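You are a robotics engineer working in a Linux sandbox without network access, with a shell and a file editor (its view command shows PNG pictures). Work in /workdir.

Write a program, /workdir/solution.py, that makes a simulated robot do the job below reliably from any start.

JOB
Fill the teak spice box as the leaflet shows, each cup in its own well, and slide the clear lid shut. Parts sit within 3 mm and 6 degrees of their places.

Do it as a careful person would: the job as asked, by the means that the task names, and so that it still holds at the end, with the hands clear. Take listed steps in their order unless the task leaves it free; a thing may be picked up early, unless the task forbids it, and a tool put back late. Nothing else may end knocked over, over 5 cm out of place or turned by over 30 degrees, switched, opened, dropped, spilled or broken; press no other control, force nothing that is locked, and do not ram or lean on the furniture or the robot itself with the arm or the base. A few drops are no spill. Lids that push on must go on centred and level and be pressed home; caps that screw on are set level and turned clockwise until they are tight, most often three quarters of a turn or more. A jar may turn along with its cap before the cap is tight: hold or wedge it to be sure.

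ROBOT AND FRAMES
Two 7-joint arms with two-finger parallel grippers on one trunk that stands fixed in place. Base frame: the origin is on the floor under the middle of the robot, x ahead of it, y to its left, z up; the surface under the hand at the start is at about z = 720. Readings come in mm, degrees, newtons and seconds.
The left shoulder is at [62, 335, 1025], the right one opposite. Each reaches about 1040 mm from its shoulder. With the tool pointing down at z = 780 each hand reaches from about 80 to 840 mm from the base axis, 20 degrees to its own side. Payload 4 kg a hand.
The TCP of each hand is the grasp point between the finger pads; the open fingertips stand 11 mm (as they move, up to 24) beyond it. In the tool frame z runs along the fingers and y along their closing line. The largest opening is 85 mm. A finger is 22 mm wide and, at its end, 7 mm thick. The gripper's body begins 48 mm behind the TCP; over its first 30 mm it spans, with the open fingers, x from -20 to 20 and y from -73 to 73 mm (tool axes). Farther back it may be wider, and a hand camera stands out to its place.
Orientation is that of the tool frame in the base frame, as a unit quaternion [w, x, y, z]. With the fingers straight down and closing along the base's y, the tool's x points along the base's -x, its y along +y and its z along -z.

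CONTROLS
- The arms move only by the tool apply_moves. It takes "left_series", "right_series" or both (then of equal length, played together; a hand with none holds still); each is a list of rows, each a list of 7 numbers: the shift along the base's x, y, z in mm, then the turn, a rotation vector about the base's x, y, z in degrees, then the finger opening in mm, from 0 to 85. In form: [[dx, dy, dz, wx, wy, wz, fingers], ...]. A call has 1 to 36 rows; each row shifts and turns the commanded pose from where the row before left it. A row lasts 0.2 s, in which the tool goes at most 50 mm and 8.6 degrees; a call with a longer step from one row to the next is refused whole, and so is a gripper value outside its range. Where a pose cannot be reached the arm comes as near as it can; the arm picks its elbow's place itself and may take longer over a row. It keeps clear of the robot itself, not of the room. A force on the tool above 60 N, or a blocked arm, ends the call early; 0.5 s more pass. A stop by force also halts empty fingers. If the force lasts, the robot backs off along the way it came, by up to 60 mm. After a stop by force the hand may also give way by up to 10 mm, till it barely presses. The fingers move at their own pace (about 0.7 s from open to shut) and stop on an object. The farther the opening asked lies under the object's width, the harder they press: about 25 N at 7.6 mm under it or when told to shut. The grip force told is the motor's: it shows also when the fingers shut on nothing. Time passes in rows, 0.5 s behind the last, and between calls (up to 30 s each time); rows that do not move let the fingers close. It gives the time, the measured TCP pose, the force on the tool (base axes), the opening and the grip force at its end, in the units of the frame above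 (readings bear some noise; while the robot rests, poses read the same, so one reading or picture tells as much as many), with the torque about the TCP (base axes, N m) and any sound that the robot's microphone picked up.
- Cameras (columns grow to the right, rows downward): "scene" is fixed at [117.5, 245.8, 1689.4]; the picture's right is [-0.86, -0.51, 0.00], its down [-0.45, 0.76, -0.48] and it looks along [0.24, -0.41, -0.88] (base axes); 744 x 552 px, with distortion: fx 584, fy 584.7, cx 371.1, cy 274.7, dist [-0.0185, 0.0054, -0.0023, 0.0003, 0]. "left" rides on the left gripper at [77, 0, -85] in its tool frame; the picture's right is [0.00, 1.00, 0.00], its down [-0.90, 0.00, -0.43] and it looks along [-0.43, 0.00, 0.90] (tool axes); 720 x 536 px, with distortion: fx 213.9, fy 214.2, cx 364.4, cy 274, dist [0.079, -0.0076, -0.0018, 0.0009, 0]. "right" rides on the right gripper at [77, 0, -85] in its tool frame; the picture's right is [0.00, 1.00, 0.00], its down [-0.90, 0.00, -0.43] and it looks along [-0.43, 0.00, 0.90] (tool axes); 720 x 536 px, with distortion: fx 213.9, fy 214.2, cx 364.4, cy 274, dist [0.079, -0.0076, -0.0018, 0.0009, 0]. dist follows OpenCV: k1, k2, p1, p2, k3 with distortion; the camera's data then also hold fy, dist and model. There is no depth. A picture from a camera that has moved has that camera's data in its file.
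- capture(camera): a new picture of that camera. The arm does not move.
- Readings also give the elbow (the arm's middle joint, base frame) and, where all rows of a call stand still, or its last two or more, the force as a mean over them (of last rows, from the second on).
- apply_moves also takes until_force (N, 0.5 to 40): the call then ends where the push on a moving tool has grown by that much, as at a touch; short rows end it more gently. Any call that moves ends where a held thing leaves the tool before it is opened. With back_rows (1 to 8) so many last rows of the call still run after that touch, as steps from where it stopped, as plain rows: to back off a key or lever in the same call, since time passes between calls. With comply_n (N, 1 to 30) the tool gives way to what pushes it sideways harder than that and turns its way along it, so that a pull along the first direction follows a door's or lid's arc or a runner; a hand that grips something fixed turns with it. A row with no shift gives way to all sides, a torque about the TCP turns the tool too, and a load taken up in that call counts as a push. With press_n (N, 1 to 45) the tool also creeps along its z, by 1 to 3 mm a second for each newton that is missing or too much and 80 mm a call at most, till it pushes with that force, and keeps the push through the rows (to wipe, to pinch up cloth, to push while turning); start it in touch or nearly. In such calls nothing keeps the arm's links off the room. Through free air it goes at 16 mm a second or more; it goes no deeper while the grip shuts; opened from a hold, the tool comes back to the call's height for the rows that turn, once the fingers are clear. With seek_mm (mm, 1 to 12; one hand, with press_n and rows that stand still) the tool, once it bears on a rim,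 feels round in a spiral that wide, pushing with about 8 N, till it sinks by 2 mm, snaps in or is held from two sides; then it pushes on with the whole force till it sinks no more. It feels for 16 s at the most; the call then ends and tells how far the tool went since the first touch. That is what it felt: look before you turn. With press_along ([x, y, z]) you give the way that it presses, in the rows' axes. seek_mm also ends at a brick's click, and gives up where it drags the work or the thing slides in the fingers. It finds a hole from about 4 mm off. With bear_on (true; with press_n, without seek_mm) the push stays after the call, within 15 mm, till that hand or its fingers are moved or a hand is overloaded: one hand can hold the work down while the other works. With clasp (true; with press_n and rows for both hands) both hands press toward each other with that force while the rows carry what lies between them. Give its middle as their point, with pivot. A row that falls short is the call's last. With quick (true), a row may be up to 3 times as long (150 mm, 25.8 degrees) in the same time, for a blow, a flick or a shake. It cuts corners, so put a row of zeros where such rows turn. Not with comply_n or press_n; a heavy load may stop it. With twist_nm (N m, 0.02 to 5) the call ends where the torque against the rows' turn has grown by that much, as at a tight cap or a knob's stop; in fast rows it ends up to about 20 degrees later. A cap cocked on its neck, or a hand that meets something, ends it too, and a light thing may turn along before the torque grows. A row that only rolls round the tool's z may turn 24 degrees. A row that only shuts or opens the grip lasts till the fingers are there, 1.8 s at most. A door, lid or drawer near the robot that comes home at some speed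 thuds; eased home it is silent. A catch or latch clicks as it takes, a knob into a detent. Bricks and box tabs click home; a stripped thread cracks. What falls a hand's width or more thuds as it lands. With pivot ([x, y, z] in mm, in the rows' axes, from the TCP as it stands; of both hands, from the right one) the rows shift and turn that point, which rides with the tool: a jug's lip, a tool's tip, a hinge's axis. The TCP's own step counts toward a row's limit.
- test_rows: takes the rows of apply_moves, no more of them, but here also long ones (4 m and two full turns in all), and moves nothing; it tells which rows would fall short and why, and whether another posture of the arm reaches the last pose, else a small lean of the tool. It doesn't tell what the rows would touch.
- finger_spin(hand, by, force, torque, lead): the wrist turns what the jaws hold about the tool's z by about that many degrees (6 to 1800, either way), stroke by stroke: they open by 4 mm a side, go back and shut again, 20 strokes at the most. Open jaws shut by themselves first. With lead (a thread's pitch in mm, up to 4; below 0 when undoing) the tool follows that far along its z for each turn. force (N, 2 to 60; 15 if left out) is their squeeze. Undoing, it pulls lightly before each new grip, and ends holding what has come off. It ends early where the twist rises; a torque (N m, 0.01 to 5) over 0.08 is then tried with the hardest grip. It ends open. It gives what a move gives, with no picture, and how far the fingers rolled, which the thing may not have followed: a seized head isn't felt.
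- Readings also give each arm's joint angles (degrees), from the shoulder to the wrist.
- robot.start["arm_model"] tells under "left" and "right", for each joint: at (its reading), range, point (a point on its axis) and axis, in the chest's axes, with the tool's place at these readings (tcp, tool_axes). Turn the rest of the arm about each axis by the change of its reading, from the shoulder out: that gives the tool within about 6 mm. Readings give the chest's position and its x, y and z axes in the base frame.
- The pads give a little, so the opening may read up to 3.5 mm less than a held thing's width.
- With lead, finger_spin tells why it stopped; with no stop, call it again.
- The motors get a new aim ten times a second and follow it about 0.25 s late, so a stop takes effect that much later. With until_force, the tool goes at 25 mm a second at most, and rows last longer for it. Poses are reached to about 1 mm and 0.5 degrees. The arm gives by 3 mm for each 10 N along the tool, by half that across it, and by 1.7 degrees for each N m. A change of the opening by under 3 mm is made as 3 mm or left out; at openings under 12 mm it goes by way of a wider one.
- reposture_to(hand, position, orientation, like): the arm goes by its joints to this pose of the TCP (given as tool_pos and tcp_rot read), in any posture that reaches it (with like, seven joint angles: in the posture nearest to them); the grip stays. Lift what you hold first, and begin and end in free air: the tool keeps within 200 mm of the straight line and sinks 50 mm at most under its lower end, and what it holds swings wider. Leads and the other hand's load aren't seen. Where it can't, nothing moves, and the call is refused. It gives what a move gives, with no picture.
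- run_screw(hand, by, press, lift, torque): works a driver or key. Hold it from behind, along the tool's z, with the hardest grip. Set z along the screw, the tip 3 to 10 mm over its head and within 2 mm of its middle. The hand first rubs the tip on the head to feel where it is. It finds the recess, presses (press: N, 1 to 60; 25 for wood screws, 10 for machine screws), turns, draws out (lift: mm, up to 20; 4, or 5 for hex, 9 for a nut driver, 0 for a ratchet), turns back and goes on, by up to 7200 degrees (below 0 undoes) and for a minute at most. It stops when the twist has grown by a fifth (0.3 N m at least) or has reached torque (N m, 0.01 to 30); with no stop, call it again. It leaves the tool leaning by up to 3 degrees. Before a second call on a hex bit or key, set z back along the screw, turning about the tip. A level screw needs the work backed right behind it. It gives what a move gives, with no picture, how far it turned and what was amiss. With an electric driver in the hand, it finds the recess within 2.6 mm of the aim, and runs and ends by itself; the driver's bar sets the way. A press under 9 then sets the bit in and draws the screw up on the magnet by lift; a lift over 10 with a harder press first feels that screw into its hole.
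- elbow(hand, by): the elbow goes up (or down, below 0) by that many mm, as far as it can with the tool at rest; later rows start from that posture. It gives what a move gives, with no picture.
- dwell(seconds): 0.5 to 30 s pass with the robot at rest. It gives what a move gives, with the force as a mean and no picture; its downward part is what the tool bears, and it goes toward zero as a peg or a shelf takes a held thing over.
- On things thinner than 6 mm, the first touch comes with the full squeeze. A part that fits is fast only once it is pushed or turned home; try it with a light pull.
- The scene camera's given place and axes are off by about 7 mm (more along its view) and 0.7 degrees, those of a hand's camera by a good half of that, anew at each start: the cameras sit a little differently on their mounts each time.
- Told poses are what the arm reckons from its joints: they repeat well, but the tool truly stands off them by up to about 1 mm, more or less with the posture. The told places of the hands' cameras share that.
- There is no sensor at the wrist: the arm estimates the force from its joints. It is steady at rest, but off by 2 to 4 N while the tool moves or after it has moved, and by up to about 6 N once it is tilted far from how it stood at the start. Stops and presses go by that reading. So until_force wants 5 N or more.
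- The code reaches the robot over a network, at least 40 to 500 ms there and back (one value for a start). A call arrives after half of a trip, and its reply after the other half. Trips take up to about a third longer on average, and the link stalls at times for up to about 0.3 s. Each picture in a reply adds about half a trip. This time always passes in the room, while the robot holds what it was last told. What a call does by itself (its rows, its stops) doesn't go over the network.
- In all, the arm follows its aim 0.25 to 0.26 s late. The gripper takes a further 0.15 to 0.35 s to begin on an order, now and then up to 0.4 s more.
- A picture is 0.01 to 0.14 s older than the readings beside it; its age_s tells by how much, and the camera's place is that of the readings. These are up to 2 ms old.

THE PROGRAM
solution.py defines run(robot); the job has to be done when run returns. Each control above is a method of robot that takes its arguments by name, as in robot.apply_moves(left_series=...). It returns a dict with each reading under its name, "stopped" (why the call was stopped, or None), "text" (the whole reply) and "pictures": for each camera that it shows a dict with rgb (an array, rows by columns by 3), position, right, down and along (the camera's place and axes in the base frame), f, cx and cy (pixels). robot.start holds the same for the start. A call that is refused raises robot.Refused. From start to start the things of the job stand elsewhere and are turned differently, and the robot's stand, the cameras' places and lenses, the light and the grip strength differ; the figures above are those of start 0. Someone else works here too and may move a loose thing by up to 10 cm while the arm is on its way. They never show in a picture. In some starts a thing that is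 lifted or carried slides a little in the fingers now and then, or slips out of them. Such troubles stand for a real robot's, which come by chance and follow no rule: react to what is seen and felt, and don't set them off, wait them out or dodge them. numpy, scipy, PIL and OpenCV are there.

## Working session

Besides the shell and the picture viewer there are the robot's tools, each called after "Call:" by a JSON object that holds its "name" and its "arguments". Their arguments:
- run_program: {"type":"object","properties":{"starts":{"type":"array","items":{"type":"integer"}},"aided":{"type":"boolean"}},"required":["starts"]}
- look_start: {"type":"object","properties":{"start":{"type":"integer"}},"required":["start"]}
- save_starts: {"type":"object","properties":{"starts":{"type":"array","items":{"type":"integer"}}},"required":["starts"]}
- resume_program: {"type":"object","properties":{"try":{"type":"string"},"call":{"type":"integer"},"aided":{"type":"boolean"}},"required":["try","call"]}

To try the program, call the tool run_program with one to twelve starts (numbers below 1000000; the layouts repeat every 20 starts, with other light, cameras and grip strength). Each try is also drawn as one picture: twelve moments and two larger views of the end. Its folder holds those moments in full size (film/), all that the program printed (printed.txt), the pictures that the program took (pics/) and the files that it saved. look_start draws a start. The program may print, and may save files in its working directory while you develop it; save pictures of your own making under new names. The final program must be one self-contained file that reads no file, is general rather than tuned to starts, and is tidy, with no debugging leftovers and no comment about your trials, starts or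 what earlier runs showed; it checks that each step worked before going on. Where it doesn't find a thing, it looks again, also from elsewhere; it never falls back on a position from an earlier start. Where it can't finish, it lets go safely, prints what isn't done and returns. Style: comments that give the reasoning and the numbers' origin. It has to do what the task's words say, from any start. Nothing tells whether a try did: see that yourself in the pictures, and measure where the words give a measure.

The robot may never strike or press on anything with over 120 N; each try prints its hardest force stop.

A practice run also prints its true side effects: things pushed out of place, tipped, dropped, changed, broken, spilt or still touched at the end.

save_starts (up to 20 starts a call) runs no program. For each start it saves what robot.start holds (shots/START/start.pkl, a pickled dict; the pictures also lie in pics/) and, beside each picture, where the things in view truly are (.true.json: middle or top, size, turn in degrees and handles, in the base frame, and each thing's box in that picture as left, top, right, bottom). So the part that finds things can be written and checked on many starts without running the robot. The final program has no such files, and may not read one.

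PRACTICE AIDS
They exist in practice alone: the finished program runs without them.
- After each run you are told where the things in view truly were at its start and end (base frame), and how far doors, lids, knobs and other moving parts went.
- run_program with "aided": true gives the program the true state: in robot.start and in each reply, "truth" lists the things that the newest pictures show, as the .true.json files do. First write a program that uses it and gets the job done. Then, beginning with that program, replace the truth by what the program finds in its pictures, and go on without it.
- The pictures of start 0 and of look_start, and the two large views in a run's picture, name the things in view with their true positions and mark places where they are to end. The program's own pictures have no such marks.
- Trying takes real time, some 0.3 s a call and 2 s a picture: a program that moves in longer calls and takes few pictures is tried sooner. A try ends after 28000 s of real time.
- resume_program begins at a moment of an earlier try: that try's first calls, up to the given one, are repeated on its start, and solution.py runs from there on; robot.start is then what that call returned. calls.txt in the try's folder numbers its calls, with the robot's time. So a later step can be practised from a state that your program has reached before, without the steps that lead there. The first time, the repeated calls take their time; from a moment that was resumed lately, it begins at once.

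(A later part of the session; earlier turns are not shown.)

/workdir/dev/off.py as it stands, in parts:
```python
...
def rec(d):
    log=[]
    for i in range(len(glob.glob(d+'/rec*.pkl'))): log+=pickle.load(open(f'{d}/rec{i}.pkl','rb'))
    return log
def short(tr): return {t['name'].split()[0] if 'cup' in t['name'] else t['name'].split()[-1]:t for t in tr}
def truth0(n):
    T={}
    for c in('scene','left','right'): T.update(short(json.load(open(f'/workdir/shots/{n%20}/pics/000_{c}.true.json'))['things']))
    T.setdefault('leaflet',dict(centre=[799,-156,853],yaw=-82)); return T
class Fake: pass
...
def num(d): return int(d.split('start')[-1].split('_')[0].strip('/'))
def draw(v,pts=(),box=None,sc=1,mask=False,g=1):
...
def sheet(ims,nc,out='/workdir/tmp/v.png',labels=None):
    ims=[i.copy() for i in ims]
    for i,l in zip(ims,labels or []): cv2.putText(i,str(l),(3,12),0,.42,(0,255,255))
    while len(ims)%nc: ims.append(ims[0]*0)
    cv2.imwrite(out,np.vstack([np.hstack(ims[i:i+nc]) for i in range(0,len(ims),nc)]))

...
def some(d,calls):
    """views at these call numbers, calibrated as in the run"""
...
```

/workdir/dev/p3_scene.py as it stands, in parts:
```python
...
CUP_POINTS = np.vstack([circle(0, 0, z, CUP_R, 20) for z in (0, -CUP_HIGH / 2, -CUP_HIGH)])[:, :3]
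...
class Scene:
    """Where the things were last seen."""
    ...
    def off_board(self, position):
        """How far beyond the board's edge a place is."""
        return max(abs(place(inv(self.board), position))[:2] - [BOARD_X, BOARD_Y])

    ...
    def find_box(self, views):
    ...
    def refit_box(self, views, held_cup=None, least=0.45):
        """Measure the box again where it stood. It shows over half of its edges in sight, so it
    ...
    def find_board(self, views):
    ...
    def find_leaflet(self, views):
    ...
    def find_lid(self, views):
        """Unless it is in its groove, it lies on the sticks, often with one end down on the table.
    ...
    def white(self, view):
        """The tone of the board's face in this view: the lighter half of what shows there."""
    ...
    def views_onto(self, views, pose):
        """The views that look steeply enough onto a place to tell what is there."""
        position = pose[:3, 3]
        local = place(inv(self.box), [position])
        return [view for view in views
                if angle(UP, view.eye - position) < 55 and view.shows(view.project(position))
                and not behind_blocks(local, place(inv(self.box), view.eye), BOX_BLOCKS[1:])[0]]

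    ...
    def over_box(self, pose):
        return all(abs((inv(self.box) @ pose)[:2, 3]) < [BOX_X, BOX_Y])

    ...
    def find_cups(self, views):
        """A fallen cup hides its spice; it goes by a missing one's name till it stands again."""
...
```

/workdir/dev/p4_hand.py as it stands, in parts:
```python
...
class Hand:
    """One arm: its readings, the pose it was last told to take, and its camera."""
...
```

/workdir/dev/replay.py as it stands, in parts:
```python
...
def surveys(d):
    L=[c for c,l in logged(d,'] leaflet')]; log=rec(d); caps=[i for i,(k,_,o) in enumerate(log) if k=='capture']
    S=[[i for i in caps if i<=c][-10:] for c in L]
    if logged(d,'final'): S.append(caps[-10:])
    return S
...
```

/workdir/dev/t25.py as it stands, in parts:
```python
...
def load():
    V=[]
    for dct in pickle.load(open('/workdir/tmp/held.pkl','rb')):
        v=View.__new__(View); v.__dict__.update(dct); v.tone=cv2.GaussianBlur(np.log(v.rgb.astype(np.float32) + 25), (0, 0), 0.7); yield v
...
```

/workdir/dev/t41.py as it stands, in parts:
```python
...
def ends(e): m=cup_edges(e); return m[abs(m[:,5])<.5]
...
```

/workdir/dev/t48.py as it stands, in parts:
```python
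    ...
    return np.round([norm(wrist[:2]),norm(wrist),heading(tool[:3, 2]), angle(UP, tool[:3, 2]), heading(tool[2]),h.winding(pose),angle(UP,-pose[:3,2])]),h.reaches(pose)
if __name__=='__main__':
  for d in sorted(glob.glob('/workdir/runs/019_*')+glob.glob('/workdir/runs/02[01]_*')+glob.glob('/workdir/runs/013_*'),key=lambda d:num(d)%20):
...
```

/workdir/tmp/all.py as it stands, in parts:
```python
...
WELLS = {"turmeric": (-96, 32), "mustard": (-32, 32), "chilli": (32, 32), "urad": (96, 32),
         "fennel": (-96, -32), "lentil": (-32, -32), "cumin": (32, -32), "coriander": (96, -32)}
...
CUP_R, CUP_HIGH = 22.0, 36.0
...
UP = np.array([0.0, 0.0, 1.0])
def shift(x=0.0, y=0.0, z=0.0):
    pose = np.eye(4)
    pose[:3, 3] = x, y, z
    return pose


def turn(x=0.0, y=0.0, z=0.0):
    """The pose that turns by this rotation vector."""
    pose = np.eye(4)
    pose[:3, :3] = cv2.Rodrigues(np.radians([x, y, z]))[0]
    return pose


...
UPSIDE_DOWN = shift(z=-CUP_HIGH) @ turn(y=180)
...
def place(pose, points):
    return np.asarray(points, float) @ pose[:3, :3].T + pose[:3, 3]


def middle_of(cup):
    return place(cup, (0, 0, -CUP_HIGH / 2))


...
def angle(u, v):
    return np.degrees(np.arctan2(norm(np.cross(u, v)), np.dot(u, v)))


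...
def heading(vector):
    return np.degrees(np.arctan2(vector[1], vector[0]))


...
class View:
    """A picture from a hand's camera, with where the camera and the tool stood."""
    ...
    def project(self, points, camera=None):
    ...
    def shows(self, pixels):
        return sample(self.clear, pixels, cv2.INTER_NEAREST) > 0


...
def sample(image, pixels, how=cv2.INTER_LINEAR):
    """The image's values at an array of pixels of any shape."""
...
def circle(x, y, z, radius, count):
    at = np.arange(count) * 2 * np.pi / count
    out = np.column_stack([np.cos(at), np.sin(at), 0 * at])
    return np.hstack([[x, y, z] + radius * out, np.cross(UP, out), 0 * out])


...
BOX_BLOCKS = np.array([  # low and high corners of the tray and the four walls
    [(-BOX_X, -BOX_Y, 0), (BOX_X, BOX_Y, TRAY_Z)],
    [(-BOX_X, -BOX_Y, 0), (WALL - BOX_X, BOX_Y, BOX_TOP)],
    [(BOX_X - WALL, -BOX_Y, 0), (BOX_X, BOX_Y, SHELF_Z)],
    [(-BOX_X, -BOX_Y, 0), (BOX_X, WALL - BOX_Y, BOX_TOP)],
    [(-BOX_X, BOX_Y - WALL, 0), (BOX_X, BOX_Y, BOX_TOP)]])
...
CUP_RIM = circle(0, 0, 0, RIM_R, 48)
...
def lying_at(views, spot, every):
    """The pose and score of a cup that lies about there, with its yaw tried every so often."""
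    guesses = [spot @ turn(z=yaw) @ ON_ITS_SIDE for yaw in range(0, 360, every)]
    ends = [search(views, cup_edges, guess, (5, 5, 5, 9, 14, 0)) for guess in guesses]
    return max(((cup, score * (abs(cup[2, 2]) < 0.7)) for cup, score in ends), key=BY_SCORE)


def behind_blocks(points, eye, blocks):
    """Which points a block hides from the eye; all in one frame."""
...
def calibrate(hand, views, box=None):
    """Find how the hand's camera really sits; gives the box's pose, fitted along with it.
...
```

```bash
cd /workdir/dev; cat rec.py; cat > pics.py <<'EOF'
# views from a try's saved pictures alone (no recording needed)
from off import *
import off
class Pics:
    def __init__(s,run):
        s.d=glob.glob('/workdir/runs/'+run+'*')[-1]; n=num(s.d)
        r=Fake(); r.start=pickle.load(open(f'/workdir/shots/{n}/start.pkl','rb')); s.rd=dict(r.start)
        s.H={c:Hand(r,c,s.rd) for c in('left','right')}
        s.mount={c:inv(s.H[c].pose)@View(r.start['pictures'][c],s.H[c]).told for c in s.H}
        fs=[f for f in glob.glob(s.d+'/pics/*.json') if 'true' not in f]
        s.files={int(os.path.basename(f).split('_')[0]):f for f in fs if not os.path.basename(f).startswith('000')}
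        s.ids=sorted(s.files); s.meta={i:json.load(open(s.files[i])) for i in s.ids}
        s.side={i:'left' if 'left' in os.path.basename(s.files[i]) else 'right' for i in s.ids}
        s.surveys=[]; k=0
        while k+10<=len(s.ids):
            g=s.ids[k:k+10]
            if [s.side[i][0] for i in g]==list('llllrrrrrr') and all(s.meta[i]['position'][2]>1000 for i in g): s.surveys.append(g); k+=10
            else: k+=1
    def view(s,i,opening=85.):
        c=s.side[i]; p=dict(s.meta[i]); p['rgb']=cv2.imread(s.files[i][:-5]+'.png')[...,::-1].copy()
        told=shift(*p['position']); told[:3,:3]=Rotation.from_matrix(np.column_stack([p[n] for n in('right','down','along')])).as_matrix()
        tool=told@inv(s.mount[c]); x,y,z,w=Rotation.from_matrix(tool[:3,:3]).as_quat()
        s.rd.update({c+'_tool_pos':tool[:3,3],c+'_tcp_rot':[w,x,y,z],c+'_opening':opening})
        v=View(p,s.H[c]); v.call=i; return v
    def first(s):
        sc=Scene(); V=[s.view(i) for i in s.surveys[0]]
        own={h:[v for v in V if v.hand is h] for h in s.H.values()}
        for h in own: calibrate(h,own[h])
        sc.find_box(V)
        for h in own: calibrate(h,own[h],sc.box)
        sc.refit_box(V); sc.find_board(V); sc.find_leaflet(V); sc.find_lid(V); sc.find_cups(V); s.scene=sc; return sc
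    def again(s,k):
        sc=s.scene; V=[s.view(i) for i in s.surveys[k]]
        sc.find_box(V); sc.refit_box(V); sc.find_cups(V); return V
EOF
cat > t50.py <<'EOF'
from pics import *
import io
P=Pics('026_start211'); print(len(P.surveys),[g[0] for g in P.surveys[:16]])
off._LOGF=io.StringIO()
sc=P.first(); ims=[];lab=[]
for k in range(1,12):
    buf=off._LOGF=io.StringIO(); t=time.time(); V=P.again(k)
    c=sc.cups.get('fennel'); print(k,P.surveys[k][0],sc.filled,None if c is None else (middle_of(c).round(),c[:3,2].round(2)),f'{time.time()-t:.0f}s',flush=True)
    print('   ',[l for l in buf.getvalue().split('\n') if any(w in l for w in('lying?','underside?','fallen'))][:8])
    if c is None or k<2: continue
    p=middle_of(c); near=sorted(sc.views_onto(V,shift(*p)),key=lambda v:angle(UP,v.eye-p))[:3]
    for v in near+near[:3-len(near)]:
        u=v.project(p); r=26; ims.append(draw(v,[place(c,CUP_RIM[::6,:3])],(u[0]-r,u[1]-r,2*r,2*r),4)); lab.append(f'{k} {v.call}')
    nxt=[i for i in P.ids if i>P.surveys[k][-1]][:2]
    for i in nxt:
        v=P.view(i,58); u=v.project(p); r=52; ims.append(draw(v,[],(u[0]-r,u[1]-r,2*r,2*r),2)); lab.append(f'{v.call}')
sheet(ims[:25],5,labels=lab[:25]); sheet(ims[25:],5,'/workdir/tmp/v2.png',labels=lab[25:])
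EOF
timeout 560 python3 t50.py
```

```text
def LOG(*a):
    def f(x):
        if isinstance(x, (float, np.floating)): return f'{x:.2f}'
        if isinstance(x, np.ndarray): return np.array2string(x, precision=1, suppress_small=True)
        if isinstance(x, (list, tuple)): return '(' + ' '.join(f(y) for y in x) + ')'
        return str(x)
    _LOGF.write(f'[{len(_R[0].log)-1 if _R else 0}] ' + ' '.join(f(x) for x in a) + '\n'); _LOGF.flush()
_R = []


_run = run
_J = []
_init = Job.__init__
def _i(s, r): _init(s, r); _J[:] = [s]
Job.__init__ = _i
class _Rec:
    def __init__(s, r):
        s.r = r; s.start = r.start; s.Refused = r.Refused; s.log = [('start', {}, s.pack(r.start))]
    def pack(s, out):
        out = dict(out)
        if out.get('pictures'):
            out['pictures'] = {c: {**p, 'rgb': cv2.imencode('.png', p['rgb'])[1]} for c, p in out['pictures'].items()}
        return out
    def __getattr__(s, name):
        def f(**k):
            out = getattr(s.r, name)(**k); s.log.append((name, k, s.pack(out))); return out
        return f
def run(robot):
    import pickle
    global _LOGF
    _LOGF = open('log.txt', 'w')
    r = _Rec(robot); _R[:] = [r]
    try: _run(r)
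    finally:
        for i in range(0, len(r.log), 100): pickle.dump(r.log[i:i+100], open(f'rec{i//100}.pkl', 'wb'))
219 [5, 49, 173, 223, 267, 313, 361, 407, 453, 501, 543, 588, 631, 676, 722, 767]
1 49 [] (array([333., 150., 745.]), array([-0.01,  0.01,  1.  ])) 12s
    []
2 173 ['turmeric', 'mustard', 'chilli', 'urad'] (array([333., 149., 746.]), array([-0.02,  0.03,  1.  ])) 14s
    ['[0] lying? 0.30 0.71 [-32.  32.  44.]', '[0] underside? mustard 0.51 -0.02', '[0] lying? 0.31 0.75 [96. 32. 44.]', '[0] underside? urad 0.69 -0.06']
3 223 ['turmeric', 'mustard', 'chilli', 'urad'] (array([332., 151., 745.]), array([-0.  ,  0.04,  1.  ])) 13s
    []
4 267 ['turmeric', 'mustard', 'chilli', 'urad'] (array([274., 182., 742.]), array([-0.99, -0.13, -0.  ])) 24s
    ['[0] lying? 0.48 0.41 [-65.5 377.8  28.3]', '[0] fallen 0.47 [273.  181.5 741.1] [-1.  -0.1 -0. ]', '[0] fallen 0.46 [271.2 181.5 739.1] [-1.  -0.1  0. ]', '[0] fallen 0.16 [ 416.3 -159.5  747. ] [0.4 0.9 0.1]']
5 313 ['turmeric', 'mustard', 'chilli', 'urad'] (array([291.,  80., 742.]), array([ 0.71, -0.71, -0.  ])) 28s
    ['[0] lying? 0.46 0.45 [-89.3 272.2  25.9]', '[0] fallen 0.44 [294.1  86.6 739.9] [ 0.6 -0.8 -0.1]', '[0] fallen 0.44 [294.1  86.7 739.8] [ 0.6 -0.8 -0.1]', '[0] fallen 0.37 [298.7  85.1 748.8] [-0.7  0.7  0.1]', '[0] fallen 0.14 [ 732.8 -164.8  762.1] [-0.1 -0.9  0.4]']
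6 361 ['turmeric', 'mustard', 'chilli', 'urad'] (array([290.,  79., 742.]), array([-0.72,  0.7 ,  0.  ])) 26s
    ['[0] lying? 0.46 0.41 [-88.2 273.   25.7]', '[0] fallen 0.42 [290.6  78.6 742.7] [-0.7  0.7  0. ]', '[0] fallen 0.39 [294.5  86.3 739.9] [ 0.6 -0.8 -0.1]', '[0] fallen 0.34 [298.4  85.5 744.7] [-0.6  0.8  0.1]']
7 407 ['turmeric', 'mustard', 'chilli', 'urad'] (array([290.,  83., 738.]), array([ 0.,  0., -1.])) 27s
    ['[0] lying? 0.35 0.65 [-85.8 276.4  24.7]', '[0] underside? urad 1.55 0.09', '[0] fallen 0.57 [289.5  82.9 735.2] [ 0.  0. -1.]', '[0] fallen 0.32 [297.6  80.8 745.3] [-1.   0.3  0. ]', '[0] fallen 0.16 [ 416.2 -160.8  747.1] [0.4 0.9 0. ]', '[0] fallen 0.13 [ 515.  -164.4  752.1] [-0.3  0.8  0.6]']
8 453 ['turmeric', 'mustard', 'chilli', 'urad'] (array([297.,  77., 742.]), array([-0.72, -0.69,  0.  ])) 26s
    ['[0] lying? 0.52 0.39 [-81.9 265.8  29.1]', '[0] fallen 0.52 [296.1  76.1 741.2] [-0.7 -0.7  0. ]', '[0] fallen 0.51 [296.   76.1 741. ] [-0.7 -0.7  0. ]', '[0] fallen 0.46 [298.4  76.6 746.5] [-0.7 -0.7  0.1]', '[0] fallen 0.14 [ 733.6 -163.8  761.1] [-0.2 -0.9  0.4]']
9 501 ['turmeric', 'mustard', 'chilli', 'urad'] (array([288.,  81., 738.]), array([ 0.,  0., -1.])) 26s
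    ['[0] lying? 0.31 0.71 [-88.4 275.9  24.6]', '[0] underside? urad 1.54 0.10', '[0] fallen 0.58 [288.2  81.6 735.1] [ 0.1  0.  -1. ]', '[0] fallen 0.28 [293.7  85.6 740.9] [-0.9 -0.5 -0.1]']
10 543 ['turmeric', 'mustard', 'chilli', 'urad'] (array([294.,  79., 742.]), array([-0.7 , -0.71,  0.  ])) 25s
    ['[0] lying? 0.51 0.38 [-85.6 273.   27.1]', '[0] fallen 0.49 [293.6  79.1 741.9] [-0.7 -0.7  0. ]', '[0] fallen 0.48 [293.7  79.2 742.1] [-0.7 -0.7  0. ]', '[0] fallen 0.43 [294.1  79.2 742.4] [0.7 0.7 0.1]', '[0] fallen 0.13 [ 514.9 -166.1  747.5] [-0.2  0.8  0.6]']
11 588 ['turmeric', 'mustard', 'chilli', 'urad'] (array([288.,  80., 738.]), array([-0., -0., -1.])) 26s
    ['[0] lying? 0.38 0.74 [-89.  275.5  23.9]', '[0] underside? urad 1.80 0.10', '[0] fallen 0.61 [287.2  80.2 734.6] [ 0.1  0.  -1. ]', '[0] fallen 0.33 [292.4  85.4 742. ] [-0.8 -0.6 -0.2]', '[0] fallen 0.33 [292.9  85.3 743.1] [-0.8 -0.6 -0.2]', '[0] fallen 0.17 [ 739.  -177.9  760.4] [ 0.4 -0.9 -0.2]']
```

View /workdir/tmp/v.png

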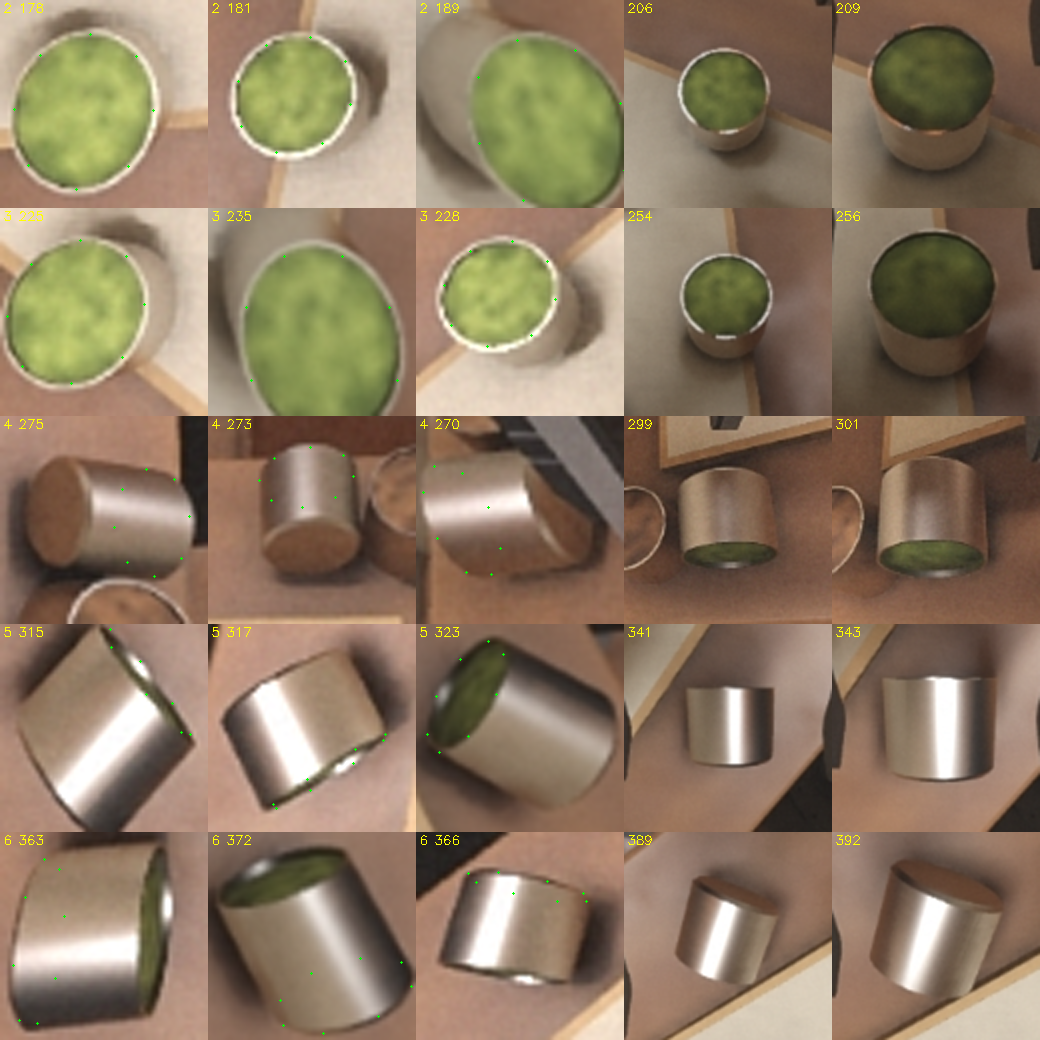

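View /workdir/tmp/v2.png

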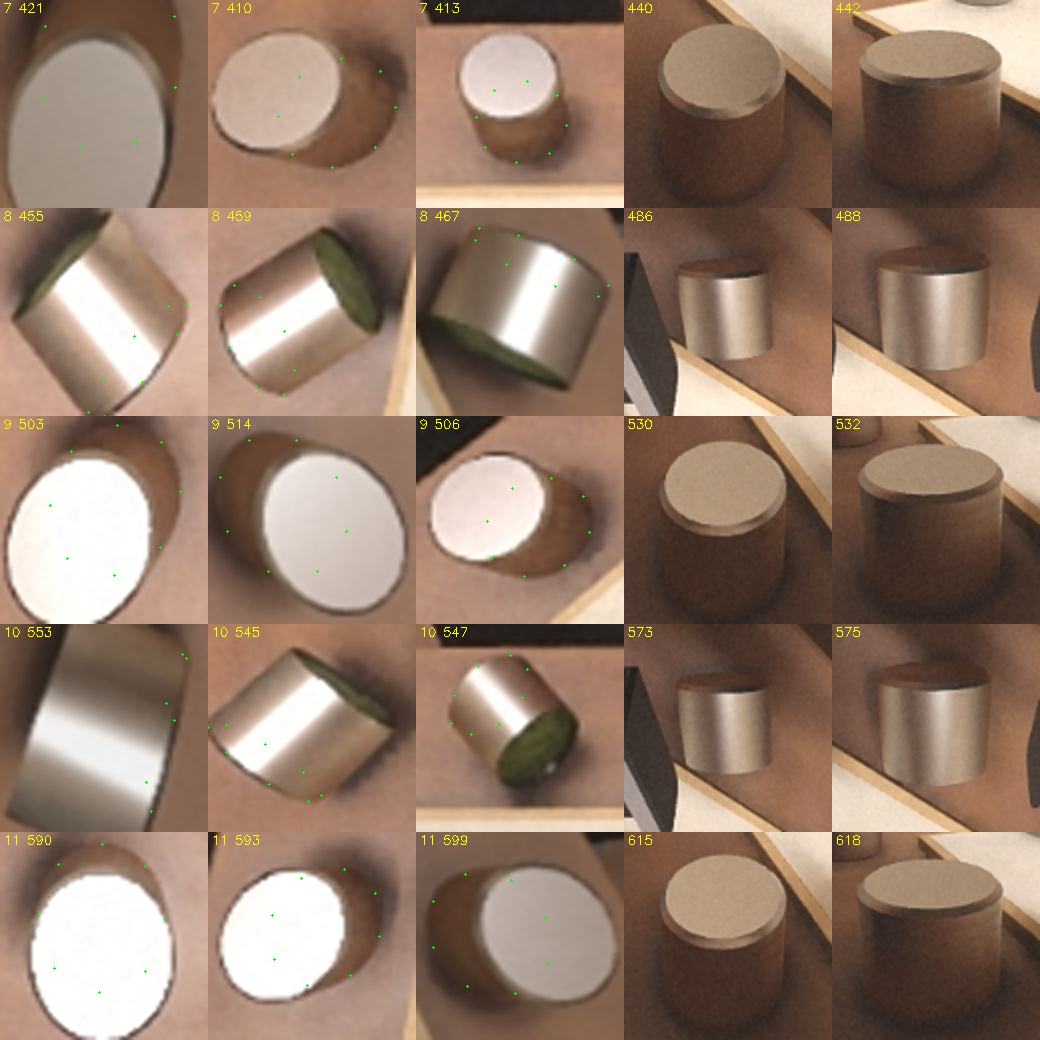

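```bash
cd /workdir/dev; ls ../runs | tr '\n' ' '; echo; cat x_sab.py; cat mk.sh final.sh ed.py; python3 - <<'EOF'
from off import *
log=rec(glob.glob('/workdir/runs/024_start124')[0])
for n,k,o in log[::-1]:
    if n=='capture': print([t for t in o['truth'] if 'cup' in t['name']][0]); break
EOF
```

```text
007_start23 007_start26 007_start29 007_start32 007_start36 007_start38 010_start40 010_start46 010_start52 010_start58 011_start40 011_start52 011_start58 012_start22 012_start25 012_start27 013_start41 013_start44 013_start51 013_start53 013_start57 013_start72 014_start42 014_start45 014_start47 014_start48 014_start50 014_start54 015_start45 016_start45 017_start45 018_start60 018_start63 018_start66 018_start69 018_start75 019_start101 019_start102 019_start103 019_start104 019_start105 019_start106 019_start107 019_start108 019_start109 019_start110 020_start111 020_start112 020_start113 020_start114 020_start115 020_start116 021_start104 021_start107 021_start108 021_start117 021_start118 021_start119 022_start45 023_start200 023_start201 023_start202 023_start203 023_start204 023_start205 023_start206 024_start124 024_start126 024_start139 024_start205 025_start207 025_start208 025_start209 025_start210 025_start225 025_start226 026_start211 026_start212 026_start213 026_start214 026_start215 026_start216 026_start217 

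# dev only: let one or two cups fall over the box's wall, to practise the rescue
_put = Job.put_in_well
_S = {}
def _sab(job, spin):
    sc = job.scene
    if not _S:
        _S['rng'] = np.random.default_rng(int(abs(sc.box[0, 3]) * 1000))
        _S['todo'] = list(_S['rng'].choice(list(WELLS), 2, replace=False))
    rng, name = _S['rng'], job.load
    if name in _S['todo']:
        _S['todo'].remove(name)
        x, y = WELLS[name]
        side = np.sign((inv(sc.box) @ job.hand.aim)[1, 3])
        goal = sc.box @ shift(x + rng.uniform(-30, 30), side * rng.uniform(45, 95), BOX_TOP + 36 + 14) @ spin @ job.hold
        job.travel(goal)
        job.let_go(70)
        raise Setback("TEST drop " + name)
    _put(job, spin)
Job.put_in_well = _sab
Job.advance_lid = lambda job: True
#!/bin/bash
cd /workdir/dev; cat p[0-9]_*.py rec.py "$@" > ../solution.py; python3 -m py_compile ../solution.py && wc -l ../solution.py
#!/bin/bash
cd /workdir/dev; cat p[0-9]_*.py | grep -v 'LOG(' > ../solution.py; python3 -m py_compile ../solution.py && wc -l ../solution.py; grep -nE '.{101,}' ../solution.py
def rep(f,a,b,n=1):
    f='/workdir/dev/'+f; s=open(f).read(); assert s.count(a)==n,(f,s.count(a),a); open(f,'w').write(s.replace(a,b))
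def repdef(f,name,new):
    """replace a def (function or method) by name"""
    import re
    f='/workdir/dev/'+f; L=open(f).read().split('\n')
    i=[k for k,l in enumerate(L) if re.match(r'\s*def '+name+r'\(',l)]; assert len(i)==1,(name,i); i=i[0]
    ind=len(L[i])-len(L[i].lstrip()); j=i+1
    while j<len(L) and (not L[j].strip() or len(L[j])-len(L[j].lstrip())>ind): j+=1
    k=j
    while not L[k-1].strip(): k-=1
    L[i:(k if new else j)]=new.strip('\n').split('\n') if new else []
    open(f,'w').write('\n'.join(L))
{'name': 'turmeric cup', 'centre': [501.0, -333.0, 755.0], 'size': [44.0, 44.0, 36.0], 'yaw': -48.0, 'tilt': 0, 'foot_top_z': [737.0, 773.0]}
```

```bash
cd /workdir/dev; cat > t51.py <<'EOF'
# gather lying cups from recorded surveys: pose (either way round) and the views
from pics import *
import io,copy
off._LOGF=io.StringIO()
def slim(v,sc):
    w=copy.copy(v); w.hand=None; w.blurred_edges={}; w.white=sc.white(v); w.tone=None; return w
out=[]
for d in sorted(glob.glob('/workdir/runs/0[12]*')):
    if not os.path.exists(d+'/rec0.pkl') or 'log.txt' not in os.listdir(d): continue
    log=rec(d); caps=[(i,k['camera'],o) for i,(n,k,o) in enumerate(log) if n=='capture']
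    S=[];k=0
    while k+10<=len(caps):
        g=caps[k:k+10]
        if [c[1][0] for c in g]==list('llllrrrrrr') and all(c[2]['pictures'][c[1]]['position'][2]>1000 for c in g): S.append(g); k+=10
        else: k+=1
    for g in S:
        T={}
        for c in g: T.update(short(c[2].get('truth',[])))
        ly=[n for n in WELLS if n in T and 55<T[n]['tilt']<125]
        if not ly: continue
        V=some(d,[c[0] for c in g]); T0=truth0(num(d)); sc=Scene()
        sc.box=shift(*T['box']['centre'][:2],728.6)@turn(z=T['box']['yaw']); sc.board=shift(*T0['board']['centre'][:2],728.6)@turn(z=T0['board']['yaw'])
        for n in ly:
            spot=shift(*np.array(T[n]['centre'])+UP*(CUP_HIGH-CUP_R)); near=sc.views_onto(V,spot)
            if len(near)<2: continue
            cup,s=lying_at(near,spot,30)
            print(d[-12:],g[0][0],n,T[n]['tilt'],(middle_of(cup)-T[n]['centre']).round(),cup[:3,2].round(2),round(s,2),flush=True)
            pickle.dump(dict(name=n,cup=cup,box=sc.box,board=sc.board,views=[slim(v,sc) for v in V],truth=T[n]),open(f'/workdir/tmp/ly_{os.path.basename(d)}_{g[0][0]}_{n}.pkl','wb'))
EOF
timeout 570 python3 t51.py
```

```text
/012_start22 105 mustard 90 [ 1. -0. -1.] [-0.05  1.   -0.02] 0.43
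/012_start22 105 chilli 90 [ 1.  0. -1.] [ 0.32 -0.95  0.03] 0.42
/012_start22 105 fennel 90 [-1. -0. -0.] [1.   0.06 0.02] 0.39
/012_start22 105 lentil 90 [ 2. -1. -1.] [-1.   -0.09 -0.03] 0.46
/012_start25 108 chilli 90 [-0. -0.  1.] [-1.   -0.01 -0.03] 0.46
/012_start25 108 urad 90 [-0. -1.  1.] [-1.    0.01 -0.03] 0.47
/012_start25 108 lentil 90 [ 1. -0. -2.] [-1.   -0.03 -0.04] 0.51
/012_start27 101 turmeric 90 [-1.  3. -6.] [ 0.35 -0.93 -0.1 ] 0.31
/012_start27 101 urad 67 [-1.  1. -2.] [ 0.93 -0.03 -0.37] 0.53
/012_start27 101 lentil 90 [ 0.  1. -2.] [-0.99 -0.12 -0.01] 0.48
/014_start42 121 fennel 90 [ 3.  1. -1.] [-0.99 -0.08 -0.06] 0.48
/014_start42 160 fennel 90 [0. 1. 1.] [0.01 1.   0.02] 0.44
/014_start45 280 urad 90 [1. 0. 1.] [1.   0.04 0.03] 0.41
/014_start45 320 urad 90 [ 0. -0.  1.] [1.   0.04 0.02] 0.42
/014_start45 380 urad 90 [ 0. -2.  0.] [-0.02  1.   -0.03] 0.49
/014_start47 84 mustard 114 [-0.  0.  1.] [ 0.8   0.46 -0.38] 0.41
/014_start47 128 mustard 112 [ 0. -1. -0.] [ 0.81  0.48 -0.35] 0.42
/014_start47 175 mustard 90 [1. 2. 1.] [-0.   -1.   -0.01] 0.5
/014_start47 214 mustard 90 [-0.  1.  1.] [ 0.22 -0.98 -0.02] 0.45
/014_start48 255 coriander 91 [ 1. -1. -0.] [ 0.99 -0.14 -0.04] 0.41
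/014_start50 65 mustard 113 [ 0. -0.  1.] [-0.88 -0.26 -0.39] 0.51
/014_start50 106 mustard 90 [-1. -1.  1.] [-0.02 -1.   -0.  ] 0.44
/014_start50 143 mustard 90 [-1. -1.  0.] [-0.01 -1.    0.01] 0.44
/014_start50 378 cumin 90 [-1.  0.  1.] [ 0.01 -1.   -0.  ] 0.53
/014_start50 416 cumin 90 [-1. -1.  1.] [-0.02  1.   -0.02] 0.55
/014_start50 455 cumin 90 [-0. -1.  1.] [-0.02  1.    0.  ] 0.49
/014_start50 500 cumin 90 [-1.  0.  1.] [ 0.01 -1.    0.  ] 0.53
/014_start50 540 cumin 90 [-1. -1.  1.] [-0.02  1.   -0.01] 0.55
/014_start50 580 cumin 90 [-0. -1.  1.] [-0.02  1.   -0.  ] 0.5
/014_start50 630 cumin 90 [-1.  0.  1.] [ 0.01 -1.    0.  ] 0.53
/014_start50 671 cumin 90 [-1. -1.  1.] [-0.01  1.   -0.02] 0.55
/014_start54 62 mustard 90 [-1. -2. -0.] [ 1.   -0.02 -0.04] 0.38
/018_start60 62 mustard 90 [ 1.  0. -1.] [-0.99  0.11  0.  ] 0.57
/018_start60 104 mustard 90 [ 0. -0. -0.] [-0.7  -0.72 -0.01] 0.45
/018_start60 319 cumin 90 [0. 0. 0.] [ 0.71 -0.71  0.  ] 0.34
/018_start63 99 urad 90 [-2.  0.  1.] [-1.   -0.07  0.01] 0.44
/018_start63 140 urad 90 [-1.  1.  1.] [0.02 1.   0.  ] 0.43
/018_start63 181 urad 90 [-1.  3.  1.] [-0.01 -1.   -0.01] 0.42
/018_start63 224 urad 90 [ 7.  0. -2.] [ 0.11 -0.99  0.05] 0.34
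/018_start63 265 urad 90 [-1.  1.  1.] [ 0.01  1.   -0.  ] 0.45
/018_start63 306 urad 90 [-1.  1.  1.] [ 0.02  1.   -0.01] 0.41
/018_start63 346 urad 90 [ 7. -1. -1.] [-0.13  0.99 -0.05] 0.34
/018_start63 385 urad 90 [-1.  1.  1.] [0.01 1.   0.  ] 0.43
/018_start63 422 urad 90 [-1.  0.  1.] [ 0.    1.   -0.04] 0.41
/018_start63 466 urad 90 [ 7.  1. -1.] [ 0.12 -0.99  0.04] 0.35
/018_start69 259 urad 112 [-1.  0. -1.] [ 0.85 -0.42 -0.32] 0.45
/018_start69 300 urad 90 [ 8.  4. -5.] [-0.97  0.15  0.2 ] 0.38
/018_start69 333 urad 90 [ 8. -2. -2.] [-0.14  0.99 -0.09] 0.34
/018_start69 367 urad 90 [ 6. -0. -4.] [-0.05  1.    0.01] 0.36
/018_start75 319 coriander 90 [ 0. -0. -0.] [ 0.7  -0.71 -0.01] 0.42
020_start111 97 urad 90 [ 0. -0. -0.] [ 0.96  0.26 -0.02] 0.41
020_start111 142 urad 90 [ 0.  0. -1.] [ 0.7   0.71 -0.01] 0.36
021_start117 228 cumin 90 [-1.  0. -0.] [-0.87  0.49  0.  ] 0.44
024_start139 48 turmeric 90 [-0. -0.  0.] [-0.93 -0.36  0.  ] 0.45
```

```bash
cd /workdir/dev; cat > t52.py <<'EOF'
from pics import *
import io,copy
off._LOGF=io.StringIO()
def slim(v,sc):
    w=copy.copy(v); w.hand=None; w.blurred_edges={}; w.white=sc.white(v); w.tone=None; return w
P=Pics('026_start211'); sc=P.first()
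for k,p in((4,(274,182,742)),(5,(294,86,742)),(6,(294,86,742)),(8,(297,77,742)),(10,(294,79,742)),(12,(294,79,742))):
    V=[P.view(i) for i in P.surveys[k]]; spot=shift(*np.array(p)+UP*14); cup,s=lying_at(sc.views_onto(V,spot),spot,30)
    pickle.dump(dict(name='fennel',cup=cup,box=sc.box,board=sc.board,views=[slim(v,sc) for v in V],truth=dict(centre=p,tilt=90)),open(f'/workdir/tmp/ly_026_start211_{k}_fennel.pkl','wb'))
EOF
python3 t52.py; cd ../tmp; rm ly_014_start50_{500,540,580,630,671}_* ly_018_start63_{265,306,346,385,422,466}_*; cd ../dev
cat > ly.py <<'EOF'
from off import *
def load(f):
    e=pickle.load(open(f,'rb')); sc=Scene(); sc.box,sc.board=e['box'],e['board']; e['scene']=sc; e['id']=os.path.basename(f)[3:-4].replace('start','')
    for v in e['views']: v.tone=cv2.GaussianBlur(np.log(v.rgb.astype(np.float32)+25),(0,0),0.7)
    return e
FILES=sorted(glob.glob('/workdir/tmp/ly_*.pkl'))
if __name__=='__main__':
    ims=[];lab=[]
    for i,f in enumerate(FILES):
        e=load(f); sc=e['scene']
        for end in e['cup'],e['cup']@UPSIDE_DOWN:
            p=end[:3,3]
            ok=[v for v in e['views'] if v.shows(v.project(p)) and not behind_blocks(place(inv(sc.box),[p]),place(inv(sc.box),v.eye),BOX_BLOCKS[1:])[0]] or e['views']
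            v=max(ok,key=lambda v:np.cos(np.radians(angle(end[:3,2],v.eye-p)))/norm(v.eye-p)); u=v.project(middle_of(end)); r=25
            ims.append(draw(v,[[p]],(u[0]-r,u[1]-r,2*r,2*r),3)); lab.append(f"{i} {e['name']} {angle(end[:3,2],v.eye-p):.0f} {norm(v.eye-p):.0f}")
    sheet(ims[:50],10,labels=lab[:50]); sheet(ims[50:],10,'/workdir/tmp/v2.png',labels=lab[50:]); print(len(FILES))
EOF
python3 ly.py
```

```text
49
```

View /workdir/tmp/v.png

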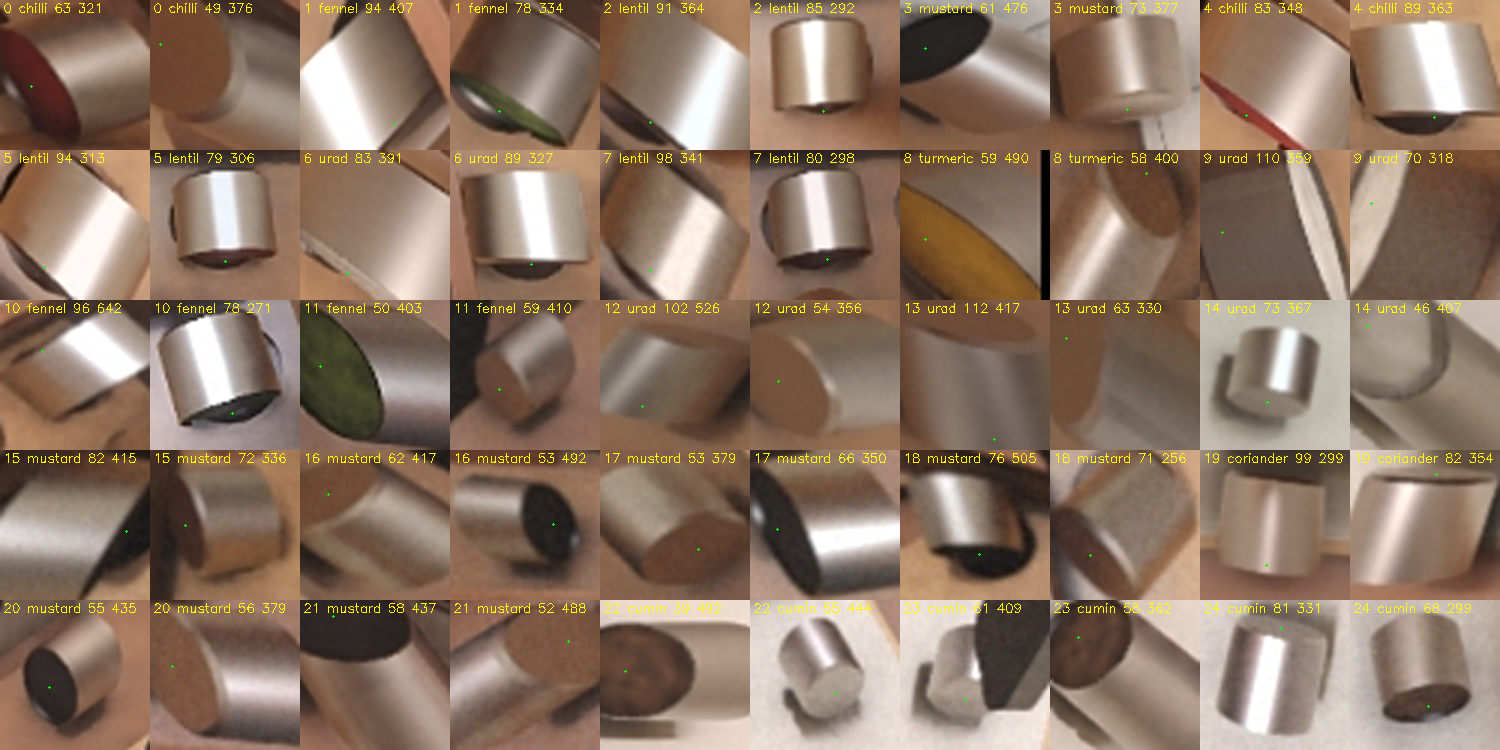

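View /workdir/tmp/v2.png

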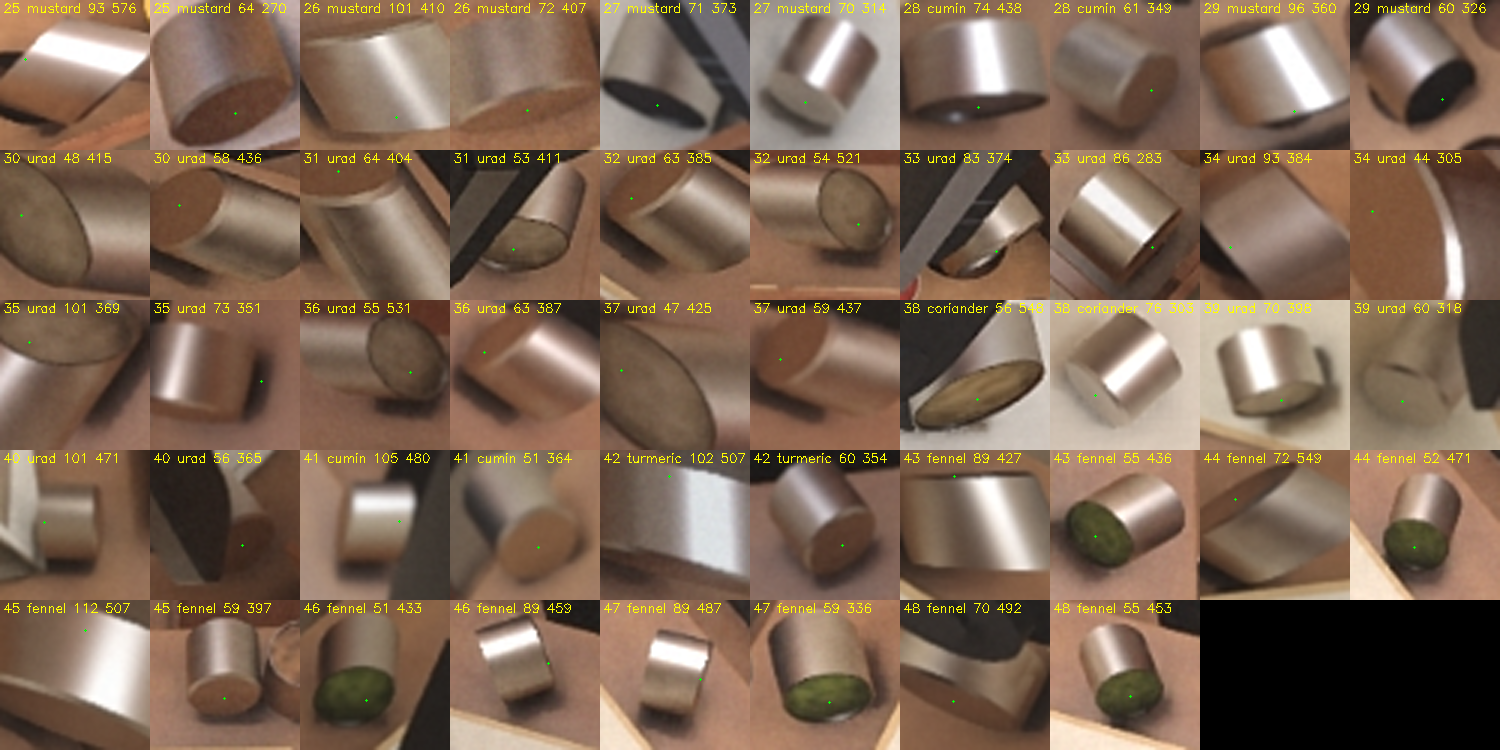

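```bash
cd /workdir/dev; cat > t53.py <<'EOF'
from ly import *
LAB={i:0 for i in range(49)}; LAB.update({i:1 for i in(1,10,14,16,17,23,24,29,31,32,43,44,47,48)}); LAB.update({i:None for i in(2,5,7,9,19)})
def diffs(sc,views,end):
    face=place(end,np.vstack([circle(0,0,-1.5,r,12)[:,:3] for r in(5,11)]))
    ahead=shift(*end[:2,3],place(end,CUP_POINTS)[:,2].min())@turn(z=heading(end[:3,2]))
    ground=place(ahead,np.mgrid[10:31:5,-20:21:5,0:1].reshape(3,-1).T)
    out=[]
    for v in sc.views_onto(views,end):
        a=angle(end[:3,2],v.eye-end[:3,3]); pf,pg=v.project(face),v.project(ground)
        if a<80 and v.shows(pf).all() and v.shows(pg).all():
            r,g,b=np.median(sample(v.tone,pf),0)-np.median(sample(v.tone,pg),0)
            out.append([(r+g+b)/3,r-g,g-b])
    return np.array(out).reshape(-1,3)
if __name__=='__main__':
  for i,f in enumerate(FILES):
    e=load(f); sc=e['scene']; ends=[e['cup'],e['cup']@UPSIDE_DOWN]
    if LAB[i]==1: ends=ends[::-1]
    D=[diffs(sc,e['views'],x) for x in ends]
    print(f"{i:2d} {e['name']:9s}{'?' if LAB[i] is None else ' '} {'box  ' if sc.over_box(e['cup']) else 'board' if sc.off_board(middle_of(e['cup']))<0 else 'table'}",*[f"| {t} {len(d)} {str(np.median(d,0)) if len(d) else '':22s}" for t,d in zip(('mouth','foot'),D)])
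EOF
python3 t53.py
```

```text
 0 chilli     box   | mouth 2 [-0.29  0.19 -0.1 ]    | foot 3 [-0.03  0.06  0.08]   
 1 fennel     box   | mouth 1 [-0.48 -0.23  0.07]    | foot 0                       
 2 lentil   ? box   | mouth 0                        | foot 0                       
 3 mustard    table | mouth 1 [-0.65 -0.19 -0.19]    | foot 1 [ 0.19 -0.12 -0.1 ]   
 4 chilli     box   | mouth 0                        | foot 0                       
 5 lentil   ? box   | mouth 0                        | foot 1 [-0.46  0.04 -0.12]   
 6 urad       box   | mouth 0                        | foot 0                       
 7 lentil   ? box   | mouth 0                        | foot 2 [-0.38 -0.11 -0.23]   
 8 turmeric   table | mouth 1 [-0.17  0.08  0.36]    | foot 2 [-0.32  0.01 -0.  ]   
 9 urad     ? box   | mouth 0                        | foot 6 [ 0.28 -0.14 -0.1 ]   
10 fennel     box   | mouth 2 [-0.77 -0.09 -0.08]    | foot 0                       
11 fennel     table | mouth 3 [-0.64 -0.2   0.29]    | foot 3 [-0.33  0.06  0.05]   
12 urad       table | mouth 0                        | foot 4 [-0.25  0.04  0.03]   
13 urad       table | mouth 0                        | foot 5 [-0.25  0.04  0.03]   
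14 urad       board | mouth 3 [-0.29  0.03  0.05]    | foot 1 [-0.34  0.05  0.06]   
15 mustard    box   | mouth 0                        | foot 1 [-0.04  0.   -0.05]   
16 mustard    table | mouth 2 [-0.92 -0.08 -0.06]    | foot 1 [-0.3   0.05  0.08]   
17 mustard    table | mouth 2 [-0.97 -0.07 -0.06]    | foot 3 [-0.28  0.07  0.04]   
18 mustard    box   | mouth 1 [-1.08 -0.11 -0.18]    | foot 2 [-0.37  0.07  0.06]   
19 coriander? board | mouth 0                        | foot 0                       
20 mustard    table | mouth 2 [-0.73 -0.18 -0.15]    | foot 1 [-0.45  0.11  0.15]   
21 mustard    table | mouth 2 [-0.72 -0.17 -0.15]    | foot 3 [-0.44  0.09  0.11]   
22 cumin      board | mouth 3 [-0.89  0.16  0.06]    | foot 2 [-0.32  0.04  0.04]   
23 cumin      board | mouth 3 [-0.91  0.16  0.1 ]    | foot 1 [-0.37  0.04  0.05]   
24 cumin      board | mouth 1 [-0.91  0.14  0.09]    | foot 0                       
25 mustard    box   | mouth 0                        | foot 4 [-0.52  0.1   0.04]   
26 mustard    table | mouth 0                        | foot 2 [-0.23  0.02 -0.03]   
27 mustard    board | mouth 2 [-0.32 -0.25 -0.19]    | foot 3 [-0.3   0.06  0.06]   
28 cumin      table | mouth 1 [-0.47 -0.06 -0.1 ]    | foot 3 [-0.26  0.04  0.05]   
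29 mustard    box   | mouth 4 [-0.91 -0.12 -0.07]    | foot 0                       
30 urad       table | mouth 3 [-0.21 -0.05  0.07]    | foot 3 [-0.34  0.07  0.07]   
31 urad       table | mouth 2 [-0.17 -0.07  0.05]    | foot 2 [-0.27  0.05  0.07]   
32 urad       table | mouth 2 [-0.27 -0.04  0.07]    | foot 2 [-0.34  0.07  0.07]   
33 urad       box   | mouth 0                        | foot 0                       
34 urad       box   | mouth 0                        | foot 5 [-0.33  0.07  0.03]   
35 urad       table | mouth 0                        | foot 3 [-0.72 -0.04 -0.03]   
36 urad       table | mouth 2 [-0.2  -0.06  0.05]    | foot 1 [-0.37  0.07  0.11]   
37 urad       table | mouth 3 [-0.28 -0.06  0.03]    | foot 3 [-0.38  0.07  0.08]   
38 coriander  board | mouth 1 [-0.53  0.13  0.21]    | foot 3 [-0.25  0.03  0.04]   
39 urad       board | mouth 1 [-0.32  0.05  0.02]    | foot 3 [-0.21  0.03  0.03]   
40 urad       table | mouth 0                        | foot 4 [-0.21  0.05  0.04]   
41 cumin      table | mouth 0                        | foot 5 [-0.38  0.11  0.15]   
42 turmeric   table | mouth 0                        | foot 4 [-0.47  0.1   0.11]   
43 fennel     table | mouth 2 [-0.75 -0.17  0.2 ]    | foot 0                       
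44 fennel     table | mouth 2 [-0.96 -0.11  0.18]    | foot 0                       
45 fennel     table | mouth 0                        | foot 3 [-0.4   0.1   0.06]   
46 fennel     table | mouth 2 [-0.51 -0.2   0.21]    | foot 0                       
47 fennel     table | mouth 3 [-0.53 -0.17  0.24]    | foot 0                       
48 fennel     table | mouth 2 [-0.8  -0.13  0.15]    | foot 0                       
```

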